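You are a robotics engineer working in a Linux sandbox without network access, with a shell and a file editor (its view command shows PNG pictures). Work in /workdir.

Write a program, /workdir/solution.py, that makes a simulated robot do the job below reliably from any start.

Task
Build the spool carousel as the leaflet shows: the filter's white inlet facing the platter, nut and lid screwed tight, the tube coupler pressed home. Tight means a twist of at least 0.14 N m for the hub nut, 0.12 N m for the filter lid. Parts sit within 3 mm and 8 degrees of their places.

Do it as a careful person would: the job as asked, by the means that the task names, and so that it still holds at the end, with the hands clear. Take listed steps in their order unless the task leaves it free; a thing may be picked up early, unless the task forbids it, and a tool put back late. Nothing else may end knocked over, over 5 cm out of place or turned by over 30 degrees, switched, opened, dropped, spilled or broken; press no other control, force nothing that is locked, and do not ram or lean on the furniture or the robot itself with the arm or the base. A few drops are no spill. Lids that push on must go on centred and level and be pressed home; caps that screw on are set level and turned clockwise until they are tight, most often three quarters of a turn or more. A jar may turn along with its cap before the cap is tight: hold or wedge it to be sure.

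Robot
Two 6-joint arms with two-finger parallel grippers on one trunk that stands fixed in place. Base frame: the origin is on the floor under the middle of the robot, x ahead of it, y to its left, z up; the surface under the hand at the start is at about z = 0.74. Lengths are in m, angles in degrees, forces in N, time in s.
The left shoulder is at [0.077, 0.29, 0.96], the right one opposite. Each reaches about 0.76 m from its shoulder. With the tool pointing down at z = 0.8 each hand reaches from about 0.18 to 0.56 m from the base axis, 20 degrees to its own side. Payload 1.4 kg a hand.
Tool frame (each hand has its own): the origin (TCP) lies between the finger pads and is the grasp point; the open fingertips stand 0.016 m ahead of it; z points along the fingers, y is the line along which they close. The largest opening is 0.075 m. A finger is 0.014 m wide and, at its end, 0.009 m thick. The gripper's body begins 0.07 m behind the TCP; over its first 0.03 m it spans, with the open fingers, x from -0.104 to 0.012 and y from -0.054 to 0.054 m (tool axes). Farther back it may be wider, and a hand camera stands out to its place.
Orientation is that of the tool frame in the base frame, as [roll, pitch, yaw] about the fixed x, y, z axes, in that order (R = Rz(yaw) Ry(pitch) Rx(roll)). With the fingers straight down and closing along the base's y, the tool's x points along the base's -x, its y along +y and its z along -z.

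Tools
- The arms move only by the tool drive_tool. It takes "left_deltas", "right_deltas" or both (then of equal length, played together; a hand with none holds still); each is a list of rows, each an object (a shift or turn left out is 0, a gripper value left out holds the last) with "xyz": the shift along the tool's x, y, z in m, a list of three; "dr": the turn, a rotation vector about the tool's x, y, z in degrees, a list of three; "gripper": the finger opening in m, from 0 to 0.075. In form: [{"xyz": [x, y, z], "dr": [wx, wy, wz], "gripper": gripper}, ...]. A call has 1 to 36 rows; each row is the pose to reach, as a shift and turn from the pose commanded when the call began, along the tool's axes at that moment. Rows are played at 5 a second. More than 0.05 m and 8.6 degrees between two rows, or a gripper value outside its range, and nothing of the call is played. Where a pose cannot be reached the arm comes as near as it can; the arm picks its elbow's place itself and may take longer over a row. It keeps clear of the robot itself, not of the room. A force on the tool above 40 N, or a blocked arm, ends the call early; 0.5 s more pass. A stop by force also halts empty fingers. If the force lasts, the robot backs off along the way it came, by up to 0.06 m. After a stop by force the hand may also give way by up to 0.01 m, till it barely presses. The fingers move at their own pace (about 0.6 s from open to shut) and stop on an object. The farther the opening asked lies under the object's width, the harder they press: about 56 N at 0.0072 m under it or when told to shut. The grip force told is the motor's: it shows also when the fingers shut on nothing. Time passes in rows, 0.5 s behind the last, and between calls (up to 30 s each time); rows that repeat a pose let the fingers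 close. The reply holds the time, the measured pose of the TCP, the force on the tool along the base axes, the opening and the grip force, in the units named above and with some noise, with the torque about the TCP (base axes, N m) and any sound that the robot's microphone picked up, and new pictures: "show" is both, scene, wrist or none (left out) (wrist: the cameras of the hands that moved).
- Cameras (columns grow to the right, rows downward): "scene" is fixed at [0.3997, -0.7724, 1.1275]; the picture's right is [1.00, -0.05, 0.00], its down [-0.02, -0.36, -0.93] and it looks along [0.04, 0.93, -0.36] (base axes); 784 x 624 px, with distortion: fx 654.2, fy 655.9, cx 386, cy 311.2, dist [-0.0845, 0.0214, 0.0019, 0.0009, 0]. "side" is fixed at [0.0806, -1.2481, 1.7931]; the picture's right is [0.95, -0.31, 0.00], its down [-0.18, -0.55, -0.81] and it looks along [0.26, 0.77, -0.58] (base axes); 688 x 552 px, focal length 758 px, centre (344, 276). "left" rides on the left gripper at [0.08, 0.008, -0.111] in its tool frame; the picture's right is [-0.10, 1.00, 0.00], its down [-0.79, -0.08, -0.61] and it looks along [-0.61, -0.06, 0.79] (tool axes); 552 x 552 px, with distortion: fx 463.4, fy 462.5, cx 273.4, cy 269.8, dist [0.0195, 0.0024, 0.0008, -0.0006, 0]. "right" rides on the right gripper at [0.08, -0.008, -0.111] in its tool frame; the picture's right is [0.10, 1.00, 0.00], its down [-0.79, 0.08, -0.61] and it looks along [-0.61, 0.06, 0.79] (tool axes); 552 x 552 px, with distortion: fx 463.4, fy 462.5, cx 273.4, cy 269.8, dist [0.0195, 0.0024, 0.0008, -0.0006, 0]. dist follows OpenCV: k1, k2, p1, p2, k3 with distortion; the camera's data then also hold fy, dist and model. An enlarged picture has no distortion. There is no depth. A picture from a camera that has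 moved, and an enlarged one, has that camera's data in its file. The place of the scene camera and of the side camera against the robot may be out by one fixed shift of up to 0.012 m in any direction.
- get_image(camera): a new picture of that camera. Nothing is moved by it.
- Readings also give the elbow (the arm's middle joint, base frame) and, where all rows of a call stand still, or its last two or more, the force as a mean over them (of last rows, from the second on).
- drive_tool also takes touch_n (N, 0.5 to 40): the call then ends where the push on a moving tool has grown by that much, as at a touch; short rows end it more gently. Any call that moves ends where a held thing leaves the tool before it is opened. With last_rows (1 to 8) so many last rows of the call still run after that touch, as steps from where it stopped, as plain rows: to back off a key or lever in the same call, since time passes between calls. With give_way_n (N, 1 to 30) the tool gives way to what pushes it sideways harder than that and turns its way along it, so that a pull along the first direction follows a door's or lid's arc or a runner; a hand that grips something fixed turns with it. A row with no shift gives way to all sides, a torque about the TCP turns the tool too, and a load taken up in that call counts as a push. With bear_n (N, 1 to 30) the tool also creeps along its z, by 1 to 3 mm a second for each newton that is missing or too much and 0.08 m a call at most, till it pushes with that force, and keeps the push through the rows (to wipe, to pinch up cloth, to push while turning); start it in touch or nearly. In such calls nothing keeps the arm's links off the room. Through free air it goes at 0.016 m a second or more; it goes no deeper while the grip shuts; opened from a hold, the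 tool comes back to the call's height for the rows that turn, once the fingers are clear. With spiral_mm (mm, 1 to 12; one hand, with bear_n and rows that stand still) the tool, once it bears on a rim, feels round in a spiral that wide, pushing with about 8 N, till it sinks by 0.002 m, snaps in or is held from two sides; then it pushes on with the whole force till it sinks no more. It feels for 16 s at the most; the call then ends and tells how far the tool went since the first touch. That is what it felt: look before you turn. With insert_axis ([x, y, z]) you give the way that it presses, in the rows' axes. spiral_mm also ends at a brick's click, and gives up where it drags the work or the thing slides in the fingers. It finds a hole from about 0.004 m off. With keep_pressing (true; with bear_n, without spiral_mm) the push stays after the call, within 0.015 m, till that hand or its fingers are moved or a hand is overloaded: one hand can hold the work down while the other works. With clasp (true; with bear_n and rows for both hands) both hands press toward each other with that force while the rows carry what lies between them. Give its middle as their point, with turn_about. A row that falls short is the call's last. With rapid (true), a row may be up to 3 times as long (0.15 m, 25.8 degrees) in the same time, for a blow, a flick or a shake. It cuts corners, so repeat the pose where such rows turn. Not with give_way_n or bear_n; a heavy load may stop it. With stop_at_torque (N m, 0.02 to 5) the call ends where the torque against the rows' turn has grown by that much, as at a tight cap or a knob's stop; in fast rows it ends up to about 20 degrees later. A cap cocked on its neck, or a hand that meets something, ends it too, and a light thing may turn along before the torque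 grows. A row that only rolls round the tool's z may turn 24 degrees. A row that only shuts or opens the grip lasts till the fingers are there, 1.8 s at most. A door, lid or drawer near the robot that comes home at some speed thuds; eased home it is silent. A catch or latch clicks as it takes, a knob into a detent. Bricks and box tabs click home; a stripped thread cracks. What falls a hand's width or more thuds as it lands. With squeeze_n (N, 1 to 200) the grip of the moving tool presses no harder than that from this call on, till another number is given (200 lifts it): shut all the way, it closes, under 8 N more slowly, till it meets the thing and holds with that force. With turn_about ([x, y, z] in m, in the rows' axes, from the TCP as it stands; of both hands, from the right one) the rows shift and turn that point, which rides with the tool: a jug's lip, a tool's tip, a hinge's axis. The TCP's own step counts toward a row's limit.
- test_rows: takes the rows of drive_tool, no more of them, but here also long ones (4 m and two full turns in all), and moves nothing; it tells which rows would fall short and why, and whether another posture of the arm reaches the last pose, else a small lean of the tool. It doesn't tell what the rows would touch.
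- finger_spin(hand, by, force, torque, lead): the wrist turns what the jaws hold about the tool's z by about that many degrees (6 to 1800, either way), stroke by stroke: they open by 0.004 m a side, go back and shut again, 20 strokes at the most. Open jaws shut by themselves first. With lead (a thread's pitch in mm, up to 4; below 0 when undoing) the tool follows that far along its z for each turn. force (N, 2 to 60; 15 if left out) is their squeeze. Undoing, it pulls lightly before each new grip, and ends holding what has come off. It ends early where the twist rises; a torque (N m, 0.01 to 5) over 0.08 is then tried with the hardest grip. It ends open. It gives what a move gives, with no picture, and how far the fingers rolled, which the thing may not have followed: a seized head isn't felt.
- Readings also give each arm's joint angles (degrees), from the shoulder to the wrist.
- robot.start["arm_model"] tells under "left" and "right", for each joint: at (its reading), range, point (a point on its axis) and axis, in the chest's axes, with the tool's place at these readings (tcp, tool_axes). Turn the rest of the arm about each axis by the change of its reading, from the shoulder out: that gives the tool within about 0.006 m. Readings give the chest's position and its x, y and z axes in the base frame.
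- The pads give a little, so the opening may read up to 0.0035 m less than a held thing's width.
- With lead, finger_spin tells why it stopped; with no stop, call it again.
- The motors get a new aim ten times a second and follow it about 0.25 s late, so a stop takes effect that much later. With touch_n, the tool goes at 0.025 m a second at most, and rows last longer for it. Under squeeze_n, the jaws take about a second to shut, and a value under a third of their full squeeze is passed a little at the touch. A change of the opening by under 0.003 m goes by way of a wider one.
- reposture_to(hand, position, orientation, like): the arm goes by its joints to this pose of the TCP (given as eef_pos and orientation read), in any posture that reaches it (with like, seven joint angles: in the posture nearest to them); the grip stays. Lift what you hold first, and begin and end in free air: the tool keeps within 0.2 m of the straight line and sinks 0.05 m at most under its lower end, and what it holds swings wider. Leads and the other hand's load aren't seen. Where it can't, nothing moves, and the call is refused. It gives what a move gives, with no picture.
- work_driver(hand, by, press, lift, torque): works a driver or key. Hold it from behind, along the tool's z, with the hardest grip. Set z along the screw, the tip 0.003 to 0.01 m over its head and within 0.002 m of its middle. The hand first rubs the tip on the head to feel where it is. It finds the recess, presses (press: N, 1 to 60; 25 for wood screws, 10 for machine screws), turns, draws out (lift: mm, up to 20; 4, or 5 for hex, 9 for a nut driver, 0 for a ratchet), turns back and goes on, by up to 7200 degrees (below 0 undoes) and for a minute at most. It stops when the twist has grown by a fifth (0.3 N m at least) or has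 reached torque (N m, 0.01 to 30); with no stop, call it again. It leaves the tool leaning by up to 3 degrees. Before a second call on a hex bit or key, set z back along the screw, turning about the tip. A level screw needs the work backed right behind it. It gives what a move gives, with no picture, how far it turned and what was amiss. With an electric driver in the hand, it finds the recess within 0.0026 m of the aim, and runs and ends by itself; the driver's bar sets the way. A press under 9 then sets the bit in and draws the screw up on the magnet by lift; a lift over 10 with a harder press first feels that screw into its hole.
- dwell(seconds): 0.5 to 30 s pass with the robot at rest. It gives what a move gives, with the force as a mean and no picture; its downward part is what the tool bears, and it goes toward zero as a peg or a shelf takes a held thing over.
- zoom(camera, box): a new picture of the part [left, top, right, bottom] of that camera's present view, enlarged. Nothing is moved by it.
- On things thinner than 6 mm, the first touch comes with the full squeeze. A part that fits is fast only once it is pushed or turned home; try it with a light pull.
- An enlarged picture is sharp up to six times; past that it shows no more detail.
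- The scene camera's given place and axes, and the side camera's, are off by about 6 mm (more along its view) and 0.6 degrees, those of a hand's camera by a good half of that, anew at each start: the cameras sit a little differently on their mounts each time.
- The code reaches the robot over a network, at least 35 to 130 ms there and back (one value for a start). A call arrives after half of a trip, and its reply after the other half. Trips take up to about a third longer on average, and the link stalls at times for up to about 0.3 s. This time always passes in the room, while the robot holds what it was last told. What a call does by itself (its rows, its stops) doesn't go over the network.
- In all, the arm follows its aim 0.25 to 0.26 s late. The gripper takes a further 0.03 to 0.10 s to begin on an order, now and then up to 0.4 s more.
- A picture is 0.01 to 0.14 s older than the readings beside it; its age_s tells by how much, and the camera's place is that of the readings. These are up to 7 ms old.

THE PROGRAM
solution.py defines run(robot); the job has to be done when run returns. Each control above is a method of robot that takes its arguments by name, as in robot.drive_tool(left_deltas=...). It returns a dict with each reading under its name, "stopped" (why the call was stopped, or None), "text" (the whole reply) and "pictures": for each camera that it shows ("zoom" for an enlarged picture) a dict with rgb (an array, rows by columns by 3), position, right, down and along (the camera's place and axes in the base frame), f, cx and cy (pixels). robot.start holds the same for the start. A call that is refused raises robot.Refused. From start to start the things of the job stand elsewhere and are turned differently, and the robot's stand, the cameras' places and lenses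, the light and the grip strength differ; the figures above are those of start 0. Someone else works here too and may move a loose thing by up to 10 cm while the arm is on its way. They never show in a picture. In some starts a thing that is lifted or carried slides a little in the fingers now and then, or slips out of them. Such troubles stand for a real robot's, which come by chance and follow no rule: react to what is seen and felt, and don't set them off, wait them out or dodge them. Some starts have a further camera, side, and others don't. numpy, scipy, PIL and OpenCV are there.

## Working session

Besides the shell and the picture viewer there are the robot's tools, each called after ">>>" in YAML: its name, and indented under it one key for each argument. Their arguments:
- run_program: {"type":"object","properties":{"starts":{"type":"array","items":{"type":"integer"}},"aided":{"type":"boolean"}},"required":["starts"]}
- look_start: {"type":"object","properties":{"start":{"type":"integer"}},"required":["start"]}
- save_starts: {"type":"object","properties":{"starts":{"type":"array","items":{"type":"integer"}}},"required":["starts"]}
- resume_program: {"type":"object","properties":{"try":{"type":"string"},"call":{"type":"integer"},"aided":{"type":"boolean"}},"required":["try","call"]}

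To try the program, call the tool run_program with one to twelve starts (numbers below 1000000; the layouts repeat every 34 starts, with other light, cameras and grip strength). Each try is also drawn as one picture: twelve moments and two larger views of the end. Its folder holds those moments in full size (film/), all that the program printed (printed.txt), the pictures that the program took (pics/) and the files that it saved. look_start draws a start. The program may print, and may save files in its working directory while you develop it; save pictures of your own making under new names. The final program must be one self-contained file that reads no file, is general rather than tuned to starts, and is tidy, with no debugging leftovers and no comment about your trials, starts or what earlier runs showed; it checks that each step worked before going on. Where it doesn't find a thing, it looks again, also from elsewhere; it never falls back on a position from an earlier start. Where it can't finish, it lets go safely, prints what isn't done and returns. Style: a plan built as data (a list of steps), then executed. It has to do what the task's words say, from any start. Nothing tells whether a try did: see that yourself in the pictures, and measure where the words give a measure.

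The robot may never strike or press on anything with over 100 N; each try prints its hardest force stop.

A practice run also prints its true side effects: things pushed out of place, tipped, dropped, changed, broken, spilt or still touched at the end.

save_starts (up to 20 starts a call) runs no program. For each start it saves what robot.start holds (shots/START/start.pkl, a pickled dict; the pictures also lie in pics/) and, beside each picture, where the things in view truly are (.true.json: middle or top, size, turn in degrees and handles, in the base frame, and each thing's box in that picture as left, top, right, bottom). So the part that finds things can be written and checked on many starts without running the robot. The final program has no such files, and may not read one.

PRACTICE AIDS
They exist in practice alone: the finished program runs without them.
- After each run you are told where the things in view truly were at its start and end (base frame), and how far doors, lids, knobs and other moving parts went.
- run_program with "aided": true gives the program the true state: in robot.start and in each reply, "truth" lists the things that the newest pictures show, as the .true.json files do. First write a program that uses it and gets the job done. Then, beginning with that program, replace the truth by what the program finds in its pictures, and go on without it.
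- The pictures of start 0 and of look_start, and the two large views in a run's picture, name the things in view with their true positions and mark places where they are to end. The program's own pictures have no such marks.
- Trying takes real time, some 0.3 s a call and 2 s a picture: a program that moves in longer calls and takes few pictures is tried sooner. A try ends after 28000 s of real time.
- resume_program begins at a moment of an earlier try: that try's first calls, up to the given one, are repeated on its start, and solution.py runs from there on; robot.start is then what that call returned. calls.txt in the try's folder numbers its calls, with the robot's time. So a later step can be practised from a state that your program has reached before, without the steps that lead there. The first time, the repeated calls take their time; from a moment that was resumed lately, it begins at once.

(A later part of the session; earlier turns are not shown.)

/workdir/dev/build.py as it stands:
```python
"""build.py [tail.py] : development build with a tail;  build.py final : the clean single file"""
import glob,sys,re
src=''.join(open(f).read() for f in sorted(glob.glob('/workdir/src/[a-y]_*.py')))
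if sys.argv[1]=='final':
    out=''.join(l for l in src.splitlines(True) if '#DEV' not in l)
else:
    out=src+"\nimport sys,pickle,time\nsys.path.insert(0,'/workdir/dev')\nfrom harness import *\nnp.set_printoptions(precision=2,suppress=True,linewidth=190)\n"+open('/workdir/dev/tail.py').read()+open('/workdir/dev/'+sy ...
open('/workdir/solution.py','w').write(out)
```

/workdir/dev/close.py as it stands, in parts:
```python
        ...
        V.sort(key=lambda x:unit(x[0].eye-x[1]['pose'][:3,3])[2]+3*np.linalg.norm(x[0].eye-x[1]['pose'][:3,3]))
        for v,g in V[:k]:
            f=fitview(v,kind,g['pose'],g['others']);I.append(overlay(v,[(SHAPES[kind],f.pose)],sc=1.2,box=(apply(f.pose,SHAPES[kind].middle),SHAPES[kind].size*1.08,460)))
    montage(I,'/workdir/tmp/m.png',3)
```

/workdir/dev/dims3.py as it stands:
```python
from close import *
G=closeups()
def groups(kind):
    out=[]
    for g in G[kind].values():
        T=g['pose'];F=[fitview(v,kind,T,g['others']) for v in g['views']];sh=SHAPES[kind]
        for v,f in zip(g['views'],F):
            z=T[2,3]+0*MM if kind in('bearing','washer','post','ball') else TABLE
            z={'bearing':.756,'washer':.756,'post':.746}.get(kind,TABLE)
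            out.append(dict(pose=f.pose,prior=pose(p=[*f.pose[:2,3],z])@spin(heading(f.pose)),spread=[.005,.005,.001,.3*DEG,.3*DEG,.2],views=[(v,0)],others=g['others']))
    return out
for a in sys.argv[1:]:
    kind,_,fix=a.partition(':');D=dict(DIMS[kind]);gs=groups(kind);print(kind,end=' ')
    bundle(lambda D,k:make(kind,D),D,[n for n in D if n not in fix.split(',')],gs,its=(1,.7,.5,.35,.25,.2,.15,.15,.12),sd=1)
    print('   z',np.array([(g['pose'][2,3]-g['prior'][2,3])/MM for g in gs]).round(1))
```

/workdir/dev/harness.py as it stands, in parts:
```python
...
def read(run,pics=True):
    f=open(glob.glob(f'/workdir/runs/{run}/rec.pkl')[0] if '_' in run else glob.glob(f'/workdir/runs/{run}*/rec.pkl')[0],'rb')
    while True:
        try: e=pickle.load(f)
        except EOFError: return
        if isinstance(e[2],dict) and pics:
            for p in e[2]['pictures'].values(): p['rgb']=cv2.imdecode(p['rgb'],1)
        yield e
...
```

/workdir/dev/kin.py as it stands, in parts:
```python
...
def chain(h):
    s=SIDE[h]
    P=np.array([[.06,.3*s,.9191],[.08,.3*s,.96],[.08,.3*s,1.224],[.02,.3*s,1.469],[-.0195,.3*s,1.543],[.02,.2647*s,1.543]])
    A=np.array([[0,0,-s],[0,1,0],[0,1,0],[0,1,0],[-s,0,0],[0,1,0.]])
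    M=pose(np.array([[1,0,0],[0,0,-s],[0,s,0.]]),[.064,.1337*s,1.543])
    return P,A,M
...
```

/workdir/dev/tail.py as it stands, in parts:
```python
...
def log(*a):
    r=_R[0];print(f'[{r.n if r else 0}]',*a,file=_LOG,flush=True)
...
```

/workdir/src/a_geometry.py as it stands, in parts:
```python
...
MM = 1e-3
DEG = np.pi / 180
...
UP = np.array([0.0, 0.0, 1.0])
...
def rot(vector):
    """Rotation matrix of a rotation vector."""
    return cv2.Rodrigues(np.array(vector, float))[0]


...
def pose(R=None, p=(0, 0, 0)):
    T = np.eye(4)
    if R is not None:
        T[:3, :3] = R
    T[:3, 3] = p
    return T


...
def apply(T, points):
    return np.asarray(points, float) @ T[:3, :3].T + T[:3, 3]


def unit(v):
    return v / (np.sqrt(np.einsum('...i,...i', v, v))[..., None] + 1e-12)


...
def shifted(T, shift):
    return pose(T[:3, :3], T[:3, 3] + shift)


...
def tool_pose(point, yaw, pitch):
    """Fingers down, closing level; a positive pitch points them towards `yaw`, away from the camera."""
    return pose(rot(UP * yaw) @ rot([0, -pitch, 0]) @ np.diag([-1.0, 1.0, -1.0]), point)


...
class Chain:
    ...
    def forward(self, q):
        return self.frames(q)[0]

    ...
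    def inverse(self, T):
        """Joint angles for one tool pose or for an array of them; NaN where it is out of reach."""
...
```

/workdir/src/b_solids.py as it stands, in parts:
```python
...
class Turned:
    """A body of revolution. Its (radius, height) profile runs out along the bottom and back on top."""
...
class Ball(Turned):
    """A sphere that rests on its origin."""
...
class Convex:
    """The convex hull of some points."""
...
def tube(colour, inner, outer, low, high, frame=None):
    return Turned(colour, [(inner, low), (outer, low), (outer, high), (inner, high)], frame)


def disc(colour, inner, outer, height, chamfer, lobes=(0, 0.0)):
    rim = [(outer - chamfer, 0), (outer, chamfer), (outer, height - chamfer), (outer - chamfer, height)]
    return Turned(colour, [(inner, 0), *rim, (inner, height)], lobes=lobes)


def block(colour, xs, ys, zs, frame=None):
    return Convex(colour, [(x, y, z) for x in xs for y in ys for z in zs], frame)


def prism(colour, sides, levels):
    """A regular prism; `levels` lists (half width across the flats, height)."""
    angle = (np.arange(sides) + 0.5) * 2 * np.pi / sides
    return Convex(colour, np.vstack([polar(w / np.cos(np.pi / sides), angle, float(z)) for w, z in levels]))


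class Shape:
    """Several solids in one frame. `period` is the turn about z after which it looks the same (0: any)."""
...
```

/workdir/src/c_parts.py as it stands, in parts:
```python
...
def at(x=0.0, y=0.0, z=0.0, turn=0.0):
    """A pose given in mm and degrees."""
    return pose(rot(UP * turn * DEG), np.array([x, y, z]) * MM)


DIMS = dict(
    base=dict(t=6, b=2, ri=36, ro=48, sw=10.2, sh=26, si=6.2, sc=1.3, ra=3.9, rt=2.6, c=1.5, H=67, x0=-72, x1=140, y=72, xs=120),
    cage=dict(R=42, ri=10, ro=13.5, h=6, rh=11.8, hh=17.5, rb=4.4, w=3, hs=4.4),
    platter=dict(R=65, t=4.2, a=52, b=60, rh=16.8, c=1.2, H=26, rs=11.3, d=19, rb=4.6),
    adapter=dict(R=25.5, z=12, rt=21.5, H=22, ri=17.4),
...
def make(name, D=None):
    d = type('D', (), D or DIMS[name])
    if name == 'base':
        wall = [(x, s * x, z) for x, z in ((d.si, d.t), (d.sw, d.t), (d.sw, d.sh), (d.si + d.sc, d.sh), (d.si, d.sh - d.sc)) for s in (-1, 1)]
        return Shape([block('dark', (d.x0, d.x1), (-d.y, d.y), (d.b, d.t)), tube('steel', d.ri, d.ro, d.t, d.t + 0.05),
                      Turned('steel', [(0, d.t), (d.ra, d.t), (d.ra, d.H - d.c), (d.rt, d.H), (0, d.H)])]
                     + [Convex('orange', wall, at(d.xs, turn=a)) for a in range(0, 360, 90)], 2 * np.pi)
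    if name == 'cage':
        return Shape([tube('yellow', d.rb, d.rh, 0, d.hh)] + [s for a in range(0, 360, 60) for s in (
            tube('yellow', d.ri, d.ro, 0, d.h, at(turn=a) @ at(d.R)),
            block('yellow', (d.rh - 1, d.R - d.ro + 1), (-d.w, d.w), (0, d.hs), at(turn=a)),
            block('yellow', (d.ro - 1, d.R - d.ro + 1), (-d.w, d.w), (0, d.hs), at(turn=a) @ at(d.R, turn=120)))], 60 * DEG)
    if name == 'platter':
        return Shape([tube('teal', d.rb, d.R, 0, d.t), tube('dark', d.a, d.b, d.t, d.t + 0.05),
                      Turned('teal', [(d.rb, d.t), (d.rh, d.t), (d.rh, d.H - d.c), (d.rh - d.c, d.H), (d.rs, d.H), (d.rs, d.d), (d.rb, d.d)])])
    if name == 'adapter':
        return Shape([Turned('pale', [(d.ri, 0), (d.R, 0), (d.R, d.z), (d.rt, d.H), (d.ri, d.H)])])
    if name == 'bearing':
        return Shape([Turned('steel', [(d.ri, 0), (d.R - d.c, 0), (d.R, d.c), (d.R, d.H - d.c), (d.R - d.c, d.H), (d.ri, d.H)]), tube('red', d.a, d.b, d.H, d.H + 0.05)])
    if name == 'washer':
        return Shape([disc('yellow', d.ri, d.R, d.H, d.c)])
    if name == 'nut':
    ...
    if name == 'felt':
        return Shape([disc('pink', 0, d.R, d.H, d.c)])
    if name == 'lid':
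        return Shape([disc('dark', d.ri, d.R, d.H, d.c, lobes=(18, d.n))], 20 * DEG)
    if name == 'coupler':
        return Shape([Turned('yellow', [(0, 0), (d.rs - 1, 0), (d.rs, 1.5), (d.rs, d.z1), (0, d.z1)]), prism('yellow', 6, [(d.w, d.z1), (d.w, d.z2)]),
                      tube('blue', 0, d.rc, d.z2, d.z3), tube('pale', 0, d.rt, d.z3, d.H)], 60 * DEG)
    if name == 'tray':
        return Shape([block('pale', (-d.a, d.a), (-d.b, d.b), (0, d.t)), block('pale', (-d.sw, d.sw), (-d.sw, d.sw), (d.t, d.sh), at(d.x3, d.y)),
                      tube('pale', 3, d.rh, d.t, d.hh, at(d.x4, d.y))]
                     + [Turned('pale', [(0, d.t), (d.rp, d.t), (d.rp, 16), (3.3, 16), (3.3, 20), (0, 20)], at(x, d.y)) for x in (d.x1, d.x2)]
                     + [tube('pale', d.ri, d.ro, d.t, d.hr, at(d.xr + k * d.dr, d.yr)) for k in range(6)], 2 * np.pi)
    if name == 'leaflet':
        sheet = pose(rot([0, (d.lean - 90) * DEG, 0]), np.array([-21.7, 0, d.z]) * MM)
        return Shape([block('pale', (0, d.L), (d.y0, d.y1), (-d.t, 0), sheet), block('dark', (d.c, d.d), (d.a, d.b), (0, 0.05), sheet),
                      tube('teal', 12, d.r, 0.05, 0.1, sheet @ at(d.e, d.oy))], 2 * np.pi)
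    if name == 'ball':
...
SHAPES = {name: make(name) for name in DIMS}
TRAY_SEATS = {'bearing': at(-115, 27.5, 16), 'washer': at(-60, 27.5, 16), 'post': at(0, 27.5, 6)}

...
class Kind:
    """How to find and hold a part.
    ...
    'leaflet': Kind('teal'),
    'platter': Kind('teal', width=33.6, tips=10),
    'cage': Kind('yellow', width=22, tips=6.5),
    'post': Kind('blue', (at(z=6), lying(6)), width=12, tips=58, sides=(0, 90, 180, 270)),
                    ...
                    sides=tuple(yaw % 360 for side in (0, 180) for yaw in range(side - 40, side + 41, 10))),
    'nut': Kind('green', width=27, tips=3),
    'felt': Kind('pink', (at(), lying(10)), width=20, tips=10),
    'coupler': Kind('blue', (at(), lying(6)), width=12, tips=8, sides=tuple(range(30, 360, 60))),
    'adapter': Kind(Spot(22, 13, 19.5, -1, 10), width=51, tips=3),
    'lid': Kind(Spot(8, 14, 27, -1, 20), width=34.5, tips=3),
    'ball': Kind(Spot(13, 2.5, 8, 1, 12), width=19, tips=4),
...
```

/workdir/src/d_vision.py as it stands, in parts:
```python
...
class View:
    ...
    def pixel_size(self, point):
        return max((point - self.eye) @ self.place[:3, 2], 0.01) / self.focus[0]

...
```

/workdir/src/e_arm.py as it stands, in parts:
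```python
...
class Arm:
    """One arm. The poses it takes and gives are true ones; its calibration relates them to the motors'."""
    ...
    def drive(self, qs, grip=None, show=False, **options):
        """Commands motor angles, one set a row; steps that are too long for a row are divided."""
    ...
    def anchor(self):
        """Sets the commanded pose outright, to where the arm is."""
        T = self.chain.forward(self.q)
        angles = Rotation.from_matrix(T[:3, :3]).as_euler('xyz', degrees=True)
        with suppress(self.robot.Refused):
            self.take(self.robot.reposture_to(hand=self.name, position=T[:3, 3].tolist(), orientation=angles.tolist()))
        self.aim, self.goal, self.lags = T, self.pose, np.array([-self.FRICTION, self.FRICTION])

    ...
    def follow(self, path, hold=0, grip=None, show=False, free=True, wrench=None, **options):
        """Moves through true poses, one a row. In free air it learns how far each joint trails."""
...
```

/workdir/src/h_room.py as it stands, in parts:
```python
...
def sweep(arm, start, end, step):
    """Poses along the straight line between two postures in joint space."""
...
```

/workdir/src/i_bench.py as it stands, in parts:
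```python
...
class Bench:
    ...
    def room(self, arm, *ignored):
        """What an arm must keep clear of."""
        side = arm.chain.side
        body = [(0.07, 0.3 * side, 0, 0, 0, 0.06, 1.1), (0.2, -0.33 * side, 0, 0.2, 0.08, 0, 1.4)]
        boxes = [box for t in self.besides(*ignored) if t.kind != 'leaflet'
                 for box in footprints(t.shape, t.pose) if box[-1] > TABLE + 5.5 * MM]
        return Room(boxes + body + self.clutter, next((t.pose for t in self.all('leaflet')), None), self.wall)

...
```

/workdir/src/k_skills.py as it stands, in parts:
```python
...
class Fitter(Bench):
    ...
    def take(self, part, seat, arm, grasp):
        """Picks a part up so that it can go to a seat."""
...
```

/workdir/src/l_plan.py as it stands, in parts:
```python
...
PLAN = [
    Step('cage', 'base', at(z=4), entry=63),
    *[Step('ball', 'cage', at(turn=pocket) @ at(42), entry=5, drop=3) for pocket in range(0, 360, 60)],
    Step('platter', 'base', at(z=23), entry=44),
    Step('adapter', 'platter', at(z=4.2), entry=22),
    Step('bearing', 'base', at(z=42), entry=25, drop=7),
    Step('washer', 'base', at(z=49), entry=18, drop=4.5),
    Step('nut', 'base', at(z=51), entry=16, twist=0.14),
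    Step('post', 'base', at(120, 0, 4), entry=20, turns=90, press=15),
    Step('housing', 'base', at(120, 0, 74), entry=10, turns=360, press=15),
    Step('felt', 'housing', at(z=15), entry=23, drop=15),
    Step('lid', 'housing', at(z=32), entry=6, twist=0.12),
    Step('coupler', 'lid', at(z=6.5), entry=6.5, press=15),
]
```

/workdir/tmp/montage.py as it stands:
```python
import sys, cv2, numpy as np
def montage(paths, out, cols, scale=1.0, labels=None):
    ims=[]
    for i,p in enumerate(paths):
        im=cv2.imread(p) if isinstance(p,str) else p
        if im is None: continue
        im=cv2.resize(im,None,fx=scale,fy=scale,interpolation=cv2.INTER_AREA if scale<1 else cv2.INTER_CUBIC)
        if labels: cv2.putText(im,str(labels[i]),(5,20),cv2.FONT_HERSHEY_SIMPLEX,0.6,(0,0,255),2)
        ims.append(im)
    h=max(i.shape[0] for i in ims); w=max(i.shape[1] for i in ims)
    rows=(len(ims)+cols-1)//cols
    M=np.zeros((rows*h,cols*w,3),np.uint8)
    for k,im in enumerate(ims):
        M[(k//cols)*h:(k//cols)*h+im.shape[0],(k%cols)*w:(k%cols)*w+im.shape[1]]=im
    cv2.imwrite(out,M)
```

View /workdir/tmp/m.png

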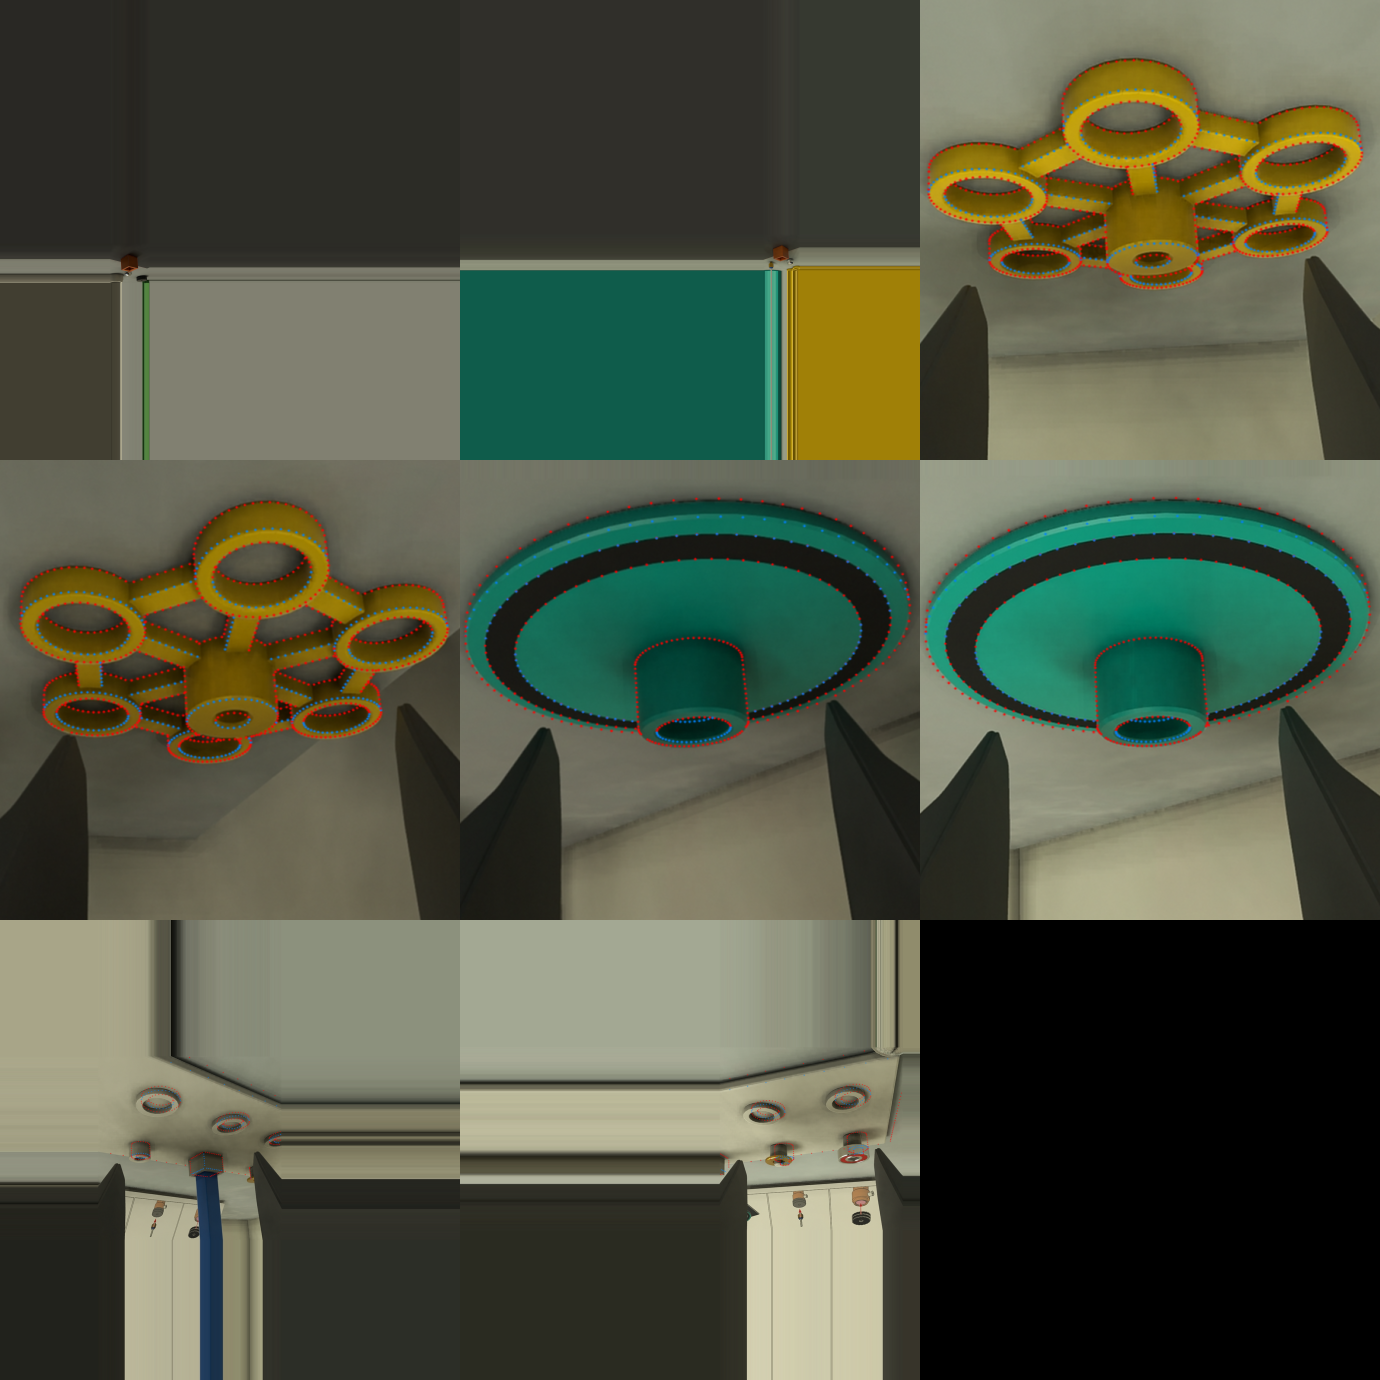

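```bash
cd /workdir; export OMP_NUM_THREADS=1 OPENBLAS_NUM_THREADS=1; python3 - <<'E'
p='src/c_parts.py';s=open(p).read()
s=s.replace("x0=-72, x1=140, y=72, xs=120)","x0=-72, x1=140, y=72, xs=120, pc=.8)")
s=s.replace("block('dark', (d.x0, d.x1), (-d.y, d.y), (d.b, d.t))","plate('dark', (d.x0, d.x1), (-d.y, d.y), (d.b, d.t), d.pc)")
s=s.replace("platter=dict(R=65, t=4.2, a=52, b=60, rh=16.8, c=1.2, H=26, rs=11.3, d=19, rb=4.6)","platter=dict(R=65, t=4, a=52, b=60, rh=17, c=.8, H=26, rs=11.3, d=19, rb=4.6, pc=.8, tr=4.3)")
s=s.replace("tube('teal', d.rb, d.R, 0, d.t), tube('dark', d.a, d.b, d.t, d.t + 0.05)","disc('teal', d.rb, d.R, d.t, d.pc), tube('dark', d.a, d.b, d.t, d.tr)")
s=s.replace("block('pale', (-d.a, d.a), (-d.b, d.b), (0, d.t))","block('pale', (-d.a, d.a), (-d.b, d.b), (2, d.t))").replace("sh=18.5","sh=20")
open(p,'w').write(s)
p='src/b_solids.py';s=open(p).read()
s=s.replace('''def prism(colour''','''def plate(colour, xs, ys, zs, chamfer):
    levels = ((zs[0], chamfer), (zs[0] + chamfer, 0), (zs[1] - chamfer, 0), (zs[1], chamfer))
    return Convex(colour, [(x - np.sign(x) * inset, y - np.sign(y) * inset, z) for x in xs for y in ys for z, inset in levels])


def prism(colour''')
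open(p,'w').write(s)
p='dev/close.py';s=open(p).read()
s=s.replace("box=(apply(f.pose,SHAPES[kind].middle),SHAPES[kind].size*1.08,460)","box=(apply(f.pose,SHAPES[kind].middle),SHAPES[kind].size*1.08,460) if kind not in('base','tray') else None")
s=s.replace("for v,g in V[:k]","for v,g in (V[:k] if kind!='base' else [x for x in V if x[0].pixel_size(x[1]['pose'][:3,3])*552>.1][:2]+V[:1])")
open(p,'w').write(s)
E
cd dev; (python3 dims3.py platter tray:t > ../tmp/a.txt 2>&1 &) ; python3 dims3.py base:t,xs; python3 close.py 3 base tray; cat ../tmp/a.txt; python3 -c "
import cv2;m=cv2.imread('/workdir/tmp/m.png');cv2.imwrite('/workdir/tmp/m.png',cv2.resize(m,None,fx=.75,fy=.75,interpolation=cv2.INTER_AREA))"
```

```text
base med 0.024 p80 0.065 b=1.78(0.04), ri=35.93(0.02), ro=48.01(0.02), sw=10.17(0.01), sh=25.99(0.02), si=6.18(0.02), sc=1.02(0.03), ra=3.84(0.01), rt=2.99(0.09), c=1.46(0.12), H=67.00(0.06), x0=-71.77(0.07), x1=139.87(0.03), y=71.88(0.07), pc=0.76(0.05)
   z [-0.   0.6  0.5  0.3 -0.5 -0.1 -0.4  1.1  0.6  0.4 -0.1  0.5  0.7 -0.5  0.2  0.6]
```

View /workdir/tmp/m.png

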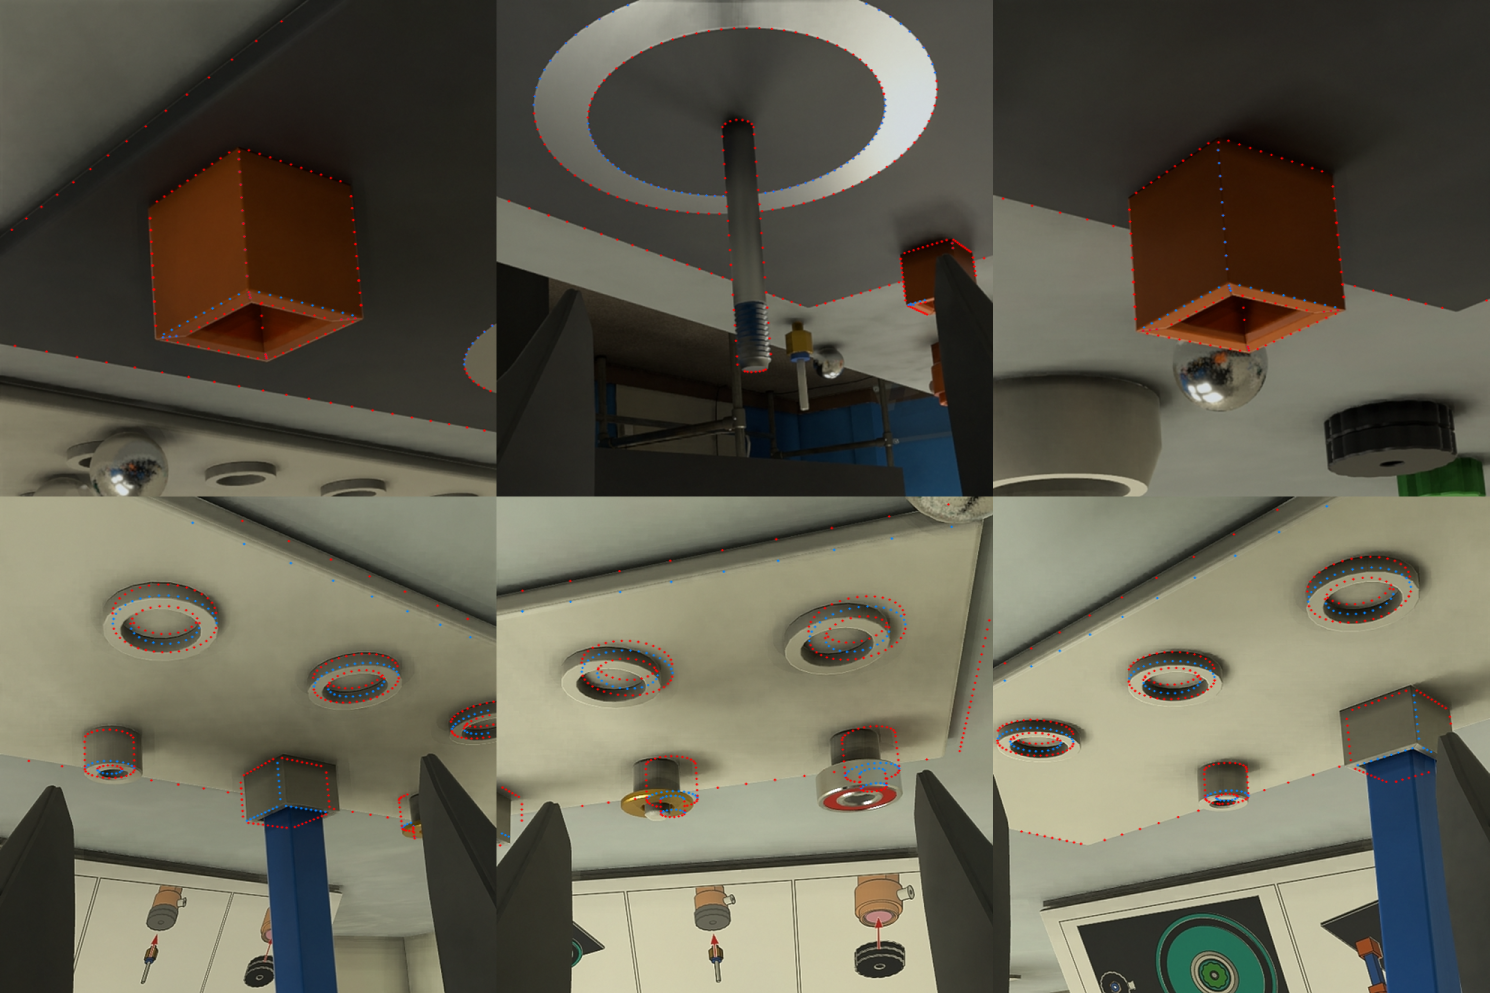

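```bash
cd /workdir; export OMP_NUM_THREADS=1 OPENBLAS_NUM_THREADS=1; sleep 20; cat tmp/a.txt; cp src/c_parts.py dev/c_parts_dims.py; python3 - <<'E'
p='src/c_parts.py';s=open(p).read()
a=s.index('DIMS = dict(');b=s.index('TRAY_SEATS =')
new='''def make_base():
    wall = [(x, side * x, z) for x, z in ((6.2, 6), (10.2, 6), (10.2, 26), (7.2, 26), (6.2, 25)) for side in (-1, 1)]
    return Shape([plate('dark', (-71.9, 139.9), (-71.9, 71.9), (1.8, 6), 0.8), tube('steel', 36, 48, 6, 6.05),
                  Turned('steel', [(0, 6), (3.87, 6), (3.87, 65.6), (2.9, 67), (0, 67)])]
                 + [Convex('orange', wall, at(120, turn=a)) for a in range(0, 360, 90)], 2 * np.pi)


def make_cage():
    solids = [tube('yellow', 4.4, 12, 0, 17.2)]
    for turn in range(0, 360, 60):
        pocket = at(turn=turn) @ at(42)
        solids += [tube('yellow', 9.95, 13.5, 0, 6.1, pocket), block('yellow', (11, 29.5), (-3, 3), (0, 4.5), at(turn=turn)),
                   block('yellow', (12.5, 29.5), (-3, 3), (0, 4.5), pocket @ at(turn=120))]
    return Shape(solids, 60 * DEG)


def make_housing():
    cup = [(0, 14.6), (15.4, 14.6), (16, 15.2), (16, 32.2), (13.45, 32.2), (13.45, 37.8), (10.55, 37.8), (10.55, 18), (0, 18)]
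    inlet = [(0, 15.5), (4, 15.5), (4, 21.2), (4.9, 24.2), (0, 24.2)]
    return Shape([prism('orange', 4, [(10.2, 0), (10.2, 14.6)]), Turned('orange', cup),
                  Turned('pale', inlet, pose(rot([0, -np.pi / 2, 0]), UP * 24.3 * MM))], 2 * np.pi)


def make_tray():
    pin = [(0, 6), (6.5, 6), (6.5, 16), (3.5, 16), (3.5, 21), (0, 21)]
    return Shape([block('pale', (-140, 140), (-50, 50), (2, 6)), block('pale', (-10, 10), (-10, 10), (6, 18), at(0, 27.5)),
                  tube('pale', 3.2, 6.8, 6, 15, at(55, 27.5))]
                 + [Turned('pale', pin, at(x, 27.5)) for x in (-115, -60)]
                 + [tube('pale', 6.5, 9.5, 6, 9, at(x, -27.3)) for x in range(-115, 116, 46)], 2 * np.pi)


def make_leaflet():
    """The leaning sheet, known by the teal disc in its lower corner."""
    sheet = pose(rot([0, -61.7 * DEG, 0]), np.array([-21.7, 0, 3.4]) * MM)
    return Shape([block('pale', (0, 297), (-85, 334), (-3, 0), sheet), block('dark', (11, 79.7), (-65.3, 34.9), (0, 0.05), sheet),
                  tube('teal', 12, 29.5, 0.05, 0.1, sheet @ at(45.8))], 2 * np.pi)


SHAPES = {
    'base': make_base(), 'cage': make_cage(), 'housing': make_housing(), 'tray': make_tray(), 'leaflet': make_leaflet(),
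    'ball': Shape([Ball('steel', 9.5)]),
    'platter': Shape([disc('teal', 4.6, 65, 4, 0.8), tube('dark', 52, 60, 4, 4.3),
                      Turned('teal', [(4.6, 4), (17, 4), (17, 25.3), (16.3, 26), (11.4, 26), (11.4, 19), (4.6, 19)])]),
    'adapter': Shape([Turned('pale', [(17.45, 0), (25.75, 0), (25.75, 11.7), (21.65, 21.8), (17.45, 21.8)])]),
    'bearing': Shape([disc('steel', 4.05, 11, 7, 0.55), tube('red', 6, 9.42, 7, 7.03)]),
    'washer': Shape([disc('yellow', 4.6, 9.95, 2, 0.45)]),
    'nut': Shape([disc('green', 4.4, 14.2, 12, 0.3, lobes=(10, 1.75))], 36 * DEG),
    'post': Shape([prism('blue', 4, [(5, 0), (6.03, 1), (6.03, 79), (5, 80)])], 90 * DEG),
    'felt': Shape([disc('pink', 0, 10, 19.2, 0.95)]),
    'lid': Shape([disc('dark', 3.2, 17.6, 12.7, 0.45, lobes=(18, 0.88))], 20 * DEG),
    'coupler': Shape([Turned('yellow', [(0, 0), (2, 0), (2.95, 1.2), (2.95, 6), (0, 6)]), prism('yellow', 6, [(6, 6), (6, 17)]),
                      tube('blue', 0, 5.03, 17, 20), tube('pale', 0, 2, 20, 46)], 60 * DEG),
}
'''
s=s[:a]+new+s[b:]
s=s.replace("Kind('teal', width=33.6","Kind('teal', width=34").replace("width=22, tips=6.5","width=24, tips=8").replace("width=51, tips=3","width=51.5, tips=3").replace("width=27, tips=3","width=27.5, tips=3").replace("width=34.5","width=35")
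open(p,'w').write(s)
p='src/l_plan.py';s=open(p).read()
s=s.replace("at(z=4), entry=63","at(z=6), entry=61").replace("at(z=23), entry=44","at(z=25), entry=42").replace("at(z=4.2), entry=22","at(z=4), entry=22").replace("at(z=42), entry=25","at(z=44), entry=23").replace("at(z=49), entry=18","at(z=51), entry=16").replace("at(z=51), entry=16, twist","at(z=53), entry=14, twist").replace("at(120, 0, 4)","at(120, 0, 6)").replace("at(120, 0, 74), entry=10","at(120, 0, 72), entry=14").replace("at(z=15), entry=23, drop=15","at(z=18), entry=20, drop=12").replace("entry=5, drop=3","entry=4, drop=3").replace("at(z=6.5), entry=6.5","at(z=6.7), entry=6")
open(p,'w').write(s)
p='src/i_bench.py';s=open(p).read()
s=s.replace("TABLE + 5.5 * MM","TABLE + 7.5 * MM")
open(p,'w').write(s)
E
cd dev; python3 -c "
from lib import *
for k,s in SHAPES.items(): print(k,len(s.dots),round(s.radius*1e3,1),round(s.height*1e3,1),end='; ')"
```

```text
platter med 0.041 p80 0.112 R=65.06(0.06), t=4.26(0.04), a=52.16(0.05), b=60.06(0.05), rh=16.97(0.02), c=0.58(0.06), H=26.07(0.04), rs=11.42(0.03), d=19.18(0.06), rb=4.58(0.03), pc=0.85(0.04), tr=4.34(0.03)
   z [-0.2  0.4 -0.1  0.1  0.2  0.3  0.3  0.3]
tray med 0.146 p80 0.316 a=139.86(0.08), b=49.93(0.03), x1=-115.00(0.09), x2=-60.06(0.09), x3=-0.02(0.09), x4=55.01(0.09), y=27.28(0.03), yr=-27.06(0.02), xr=-114.99(0.08), dr=45.98(0.01), ri=6.05(0.01), ro=9.05(0.01), hr=8.11(0.02), sw=9.05(0.02), sh=20.47(0.04), rp=6.77(0.02), rh=6.09(0.03), hh=14.25(0.04)
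   z [ 0.1 -0.7 -0.4  0.2 -0.3 -0.  -0.6 -0.6  0.3 -0.5 -1.   0.5  0.8 -0.2 -0.2  0.6]
base 397 157.3 67.0; cage 393 55.5 17.2; housing 398 24.7 37.8; tray 393 148.7 21.0; leaflet 398 355.5 264.9; ball 400 9.5 18.7; platter 399 65.0 26.0; adapter 399 25.8 21.8; bearing 399 11.0 7.0; washer 400 10.0 2.0; nut 400 14.1 12.0; post 400 8.5 80.0; felt 400 10.0 19.2; lid 400 17.5 12.7; coupler 398 6.9 46.0; 
```

```bash
cd /workdir; cat > dev/t2.py <<'E'
def run(robot):
    r=_R[0]=Rec(robot);a=Arm(r,'left',1);a.anchor();out={}
    q0=a.chain.inverse(tool_pose([.38,.13,.90],-20*DEG,5*DEG));sg=np.array([1,1,-1,1,1,1]);f=lambda v:' '.join('%5.2f'%x for x in v/DEG)
    a.follow(sweep(a,a.pose,a.true.forward(q0),.04))
    T0=a.chain.forward(q0);d=unit(np.array([1,-1,-.6]))
    for s,n in ((.04,36),(.09,24),(.19,12),(.45,6),(3,1)):
        a.drive([a.chain.inverse(shifted(T0,-d*.012))]*2);a.drive([q0]*2);x=0
        for k in range(7):
            a.drive([a.chain.inverse(shifted(T0,d*(x+(i+1)*s*MM))) for i in range(n)]+[a.chain.inverse(shifted(T0,d*(x+n*s*MM)))]*2);x+=n*s*MM
            l=a.command-a.q;b=a.q.copy();a.take(r.dwell(seconds=.5));log(s,'lag',f(l),'| dwell',f(a.q-b))
E
python3 dev/build.py t2.py
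```

```text
(no output)
```

>>> run_program:
  starts: [3]

```text
start 3: the program ran to its end; ended at 205 s after 89 calls; force stops 0; side effects: none; picture: runs/018_start3/film.png
truly, at the start (base frame, m): carousel base middle [0.368, 0.1, 0.773], turned -87.0 degrees; ball cage middle [0.292, 0.416, 0.749], turned -137.0 degrees; steel ball middle [0.528, 0.087, 0.755], turned -41.0 degrees; steel ball middle [0.55, -0.024, 0.749], turned 157.0 degrees; steel ball middle [0.444, -0.17, 0.749], turned 165.0 degrees; steel ball middle [0.419, -0.04, 0.749], turned -122.0 degrees; steel ball middle [0.259, -0.107, 0.749], turned -74.0 degrees; steel ball middle [0.482, 0.075, 0.755], turned -147.0 degrees; spool platter middle [0.47, 0.466, 0.753], turned -9.0 degrees; ball bearing middle [0.55, 0.264, 0.759], turned -90.0 degrees; hub adapter middle [0.425, -0.108, 0.751], turned 90.0 degrees; brass washer middle [0.55, 0.209, 0.757], turned -90.0 degrees; filter post middle [0.55, 0.149, 0.786], turned -90.0 degrees; filter housing middle [0.319, -0.157, 0.759], turned 33.0 degrees; felt wiper middle [0.355, -0.094, 0.749], turned -8.0 degrees; hub nut middle [0.577, -0.109, 0.746], turned 1.0 degrees
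truly, at the end (base frame, m): carousel base middle [0.368, 0.1, 0.773], turned -87.0 degrees; ball cage middle [0.292, 0.416, 0.749], turned -137.0 degrees; steel ball middle [0.528, 0.087, 0.755], turned -41.0 degrees; steel ball middle [0.55, -0.024, 0.749], turned 157.0 degrees; steel ball middle [0.444, -0.17, 0.749], turned 165.0 degrees; steel ball middle [0.419, -0.04, 0.749], turned -122.0 degrees; steel ball middle [0.259, -0.107, 0.749], turned -74.0 degrees; steel ball middle [0.482, 0.075, 0.755], turned -147.0 degrees; spool platter middle [0.47, 0.466, 0.753], turned -9.0 degrees; ball bearing middle [0.55, 0.264, 0.759], turned -90.0 degrees; hub adapter middle [0.425, -0.108, 0.751], turned 90.0 degrees; brass washer middle [0.55, 0.209, 0.757], turned -90.0 degrees; filter post middle [0.55, 0.149, 0.786], turned -90.0 degrees; filter housing middle [0.319, -0.157, 0.759], turned 33.0 degrees; felt wiper middle [0.355, -0.094, 0.749], turned -8.0 degrees; hub nut middle [0.577, -0.109, 0.746], turned 1.0 degrees
```

```bash
cd /workdir; cut -d' ' -f2- runs/018_start3/log.txt
```

```text
0.04 lag  0.01  0.42 -0.25 -0.05  0.10  0.21 | dwell  0.00 -0.00 -0.02  0.02  0.00  0.00
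0.04 lag -0.03  0.45 -0.45  0.00  0.01  0.17 | dwell -0.01  0.02 -0.03  0.01 -0.00 -0.01
0.04 lag -0.00  0.59 -0.60  0.03  0.12  0.20 | dwell  0.00  0.00  0.00  0.00  0.00  0.00
0.04 lag  0.10  0.61 -0.49  0.00  0.10  0.21 | dwell  0.01  0.03 -0.06  0.04  0.00  0.01
0.04 lag  0.06  0.48 -0.31 -0.05  0.10  0.16 | dwell -0.01  0.02 -0.03  0.01 -0.00 -0.01
0.04 lag  0.10  0.43 -0.35 -0.06  0.12  0.19 | dwell  0.01  0.01 -0.02  0.01  0.00  0.01
0.04 lag  0.10  0.62 -0.61  0.00  0.12  0.20 | dwell  0.03  0.02  0.05 -0.06  0.00  0.03
0.09 lag  0.07  0.49 -0.32 -0.06  0.10  0.17 | dwell  0.01  0.01 -0.03  0.03  0.00  0.01
0.09 lag  0.07  0.57 -0.55 -0.02  0.01  0.17 | dwell -0.01  0.02 -0.03  0.01 -0.00 -0.01
0.09 lag  0.10  0.52 -0.63  0.12  0.02  0.20 | dwell  0.01  0.01 -0.03  0.03  0.00  0.01
0.09 lag  0.18  0.61 -0.65  0.05  0.12  0.18 | dwell  0.00  0.00  0.00  0.00  0.00  0.00
0.09 lag  0.11  0.49 -0.42  0.05  0.10  0.11 | dwell  0.00  0.00  0.00  0.00  0.00  0.00
0.09 lag  0.17  0.70 -0.57  0.08  0.09  0.17 | dwell  0.01  0.01 -0.02  0.01  0.00  0.01
0.09 lag  0.22  0.56 -0.56  0.01  0.12  0.22 | dwell  0.01 -0.10  0.14 -0.14  0.01  0.00
0.19 lag -0.00  0.57 -0.70  0.03  0.01 -0.00 | dwell  0.00  0.00  0.00  0.00  0.00  0.00
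0.19 lag  0.07  0.55 -0.55 -0.00  0.01  0.07 | dwell -0.01  0.01 -0.05  0.03 -0.00 -0.01
0.19 lag  0.06  0.72 -0.81 -0.00  0.03  0.16 | dwell  0.02 -0.08  0.12 -0.13  0.01  0.02
0.19 lag  0.20  0.73 -0.73  0.11  0.11  0.30 | dwell  0.01  0.01 -0.03  0.03  0.00  0.01
0.19 lag  0.19  0.63 -0.76  0.14  0.12  0.19 | dwell  0.01  0.01 -0.02  0.01  0.00  0.01
0.19 lag  0.21  0.55 -0.51  0.08  0.10  0.22 | dwell -0.01  0.02 -0.03  0.01 -0.00 -0.01
0.19 lag  0.28  0.58 -0.56  0.10  0.11  0.28 | dwell  0.01  0.01 -0.02  0.01  0.00  0.01
0.45 lag  0.00  0.54 -0.68  0.14  0.01  0.10 | dwell  0.02  0.01 -0.02  0.00 -0.01 -0.08
0.45 lag  0.01  0.62 -0.66  0.05  0.02  0.20 | dwell -0.01  0.02 -0.03  0.01 -0.00 -0.01
0.45 lag  0.13  0.51 -0.36  0.07  0.09  0.24 | dwell  0.01  0.01 -0.02  0.01  0.00  0.01
0.45 lag  0.24  0.42 -0.45  0.04  0.13  0.34 | dwell  0.01  0.01 -0.02  0.01  0.00  0.01
0.45 lag  0.28  0.51 -0.38 -0.01  0.11  0.28 | dwell  0.01  0.03 -0.05  0.02  0.00  0.01
0.45 lag  0.33  0.69 -0.73  0.16  0.11  0.33 | dwell  0.01  0.01 -0.03  0.03  0.00  0.01
0.45 lag  0.27  0.69 -0.68  0.20  0.10  0.28 | dwell  0.00  0.00  0.00  0.00  0.00  0.00
3 lag  0.02  0.54 -0.64  0.11  0.01  0.12 | dwell -0.01  0.01 -0.05  0.03 -0.00 -0.01
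3 lag  0.11  0.55 -0.54  0.10  0.01  0.21 | dwell -0.01  0.02 -0.03  0.01 -0.00 -0.01
3 lag  0.19  0.43 -0.49  0.18  0.10  0.19 | dwell  0.01  0.01 -0.02  0.01  0.00  0.01
3 lag  0.11  0.55 -0.58  0.14  0.10  0.11 | dwell  0.01  0.01 -0.02  0.01  0.00  0.01
3 lag  0.11  0.44 -0.37  0.04  0.09  0.01 | dwell  0.02 -0.09  0.12 -0.13  0.02  0.02
3 lag  0.11  0.45 -0.49  0.15  0.09  0.11 | dwell  0.01  0.01 -0.02  0.01  0.00  0.01
3 lag  0.19  0.38 -0.34  0.17  0.09  0.19 | dwell  0.00  0.00  0.00  0.00  0.00  0.00
```

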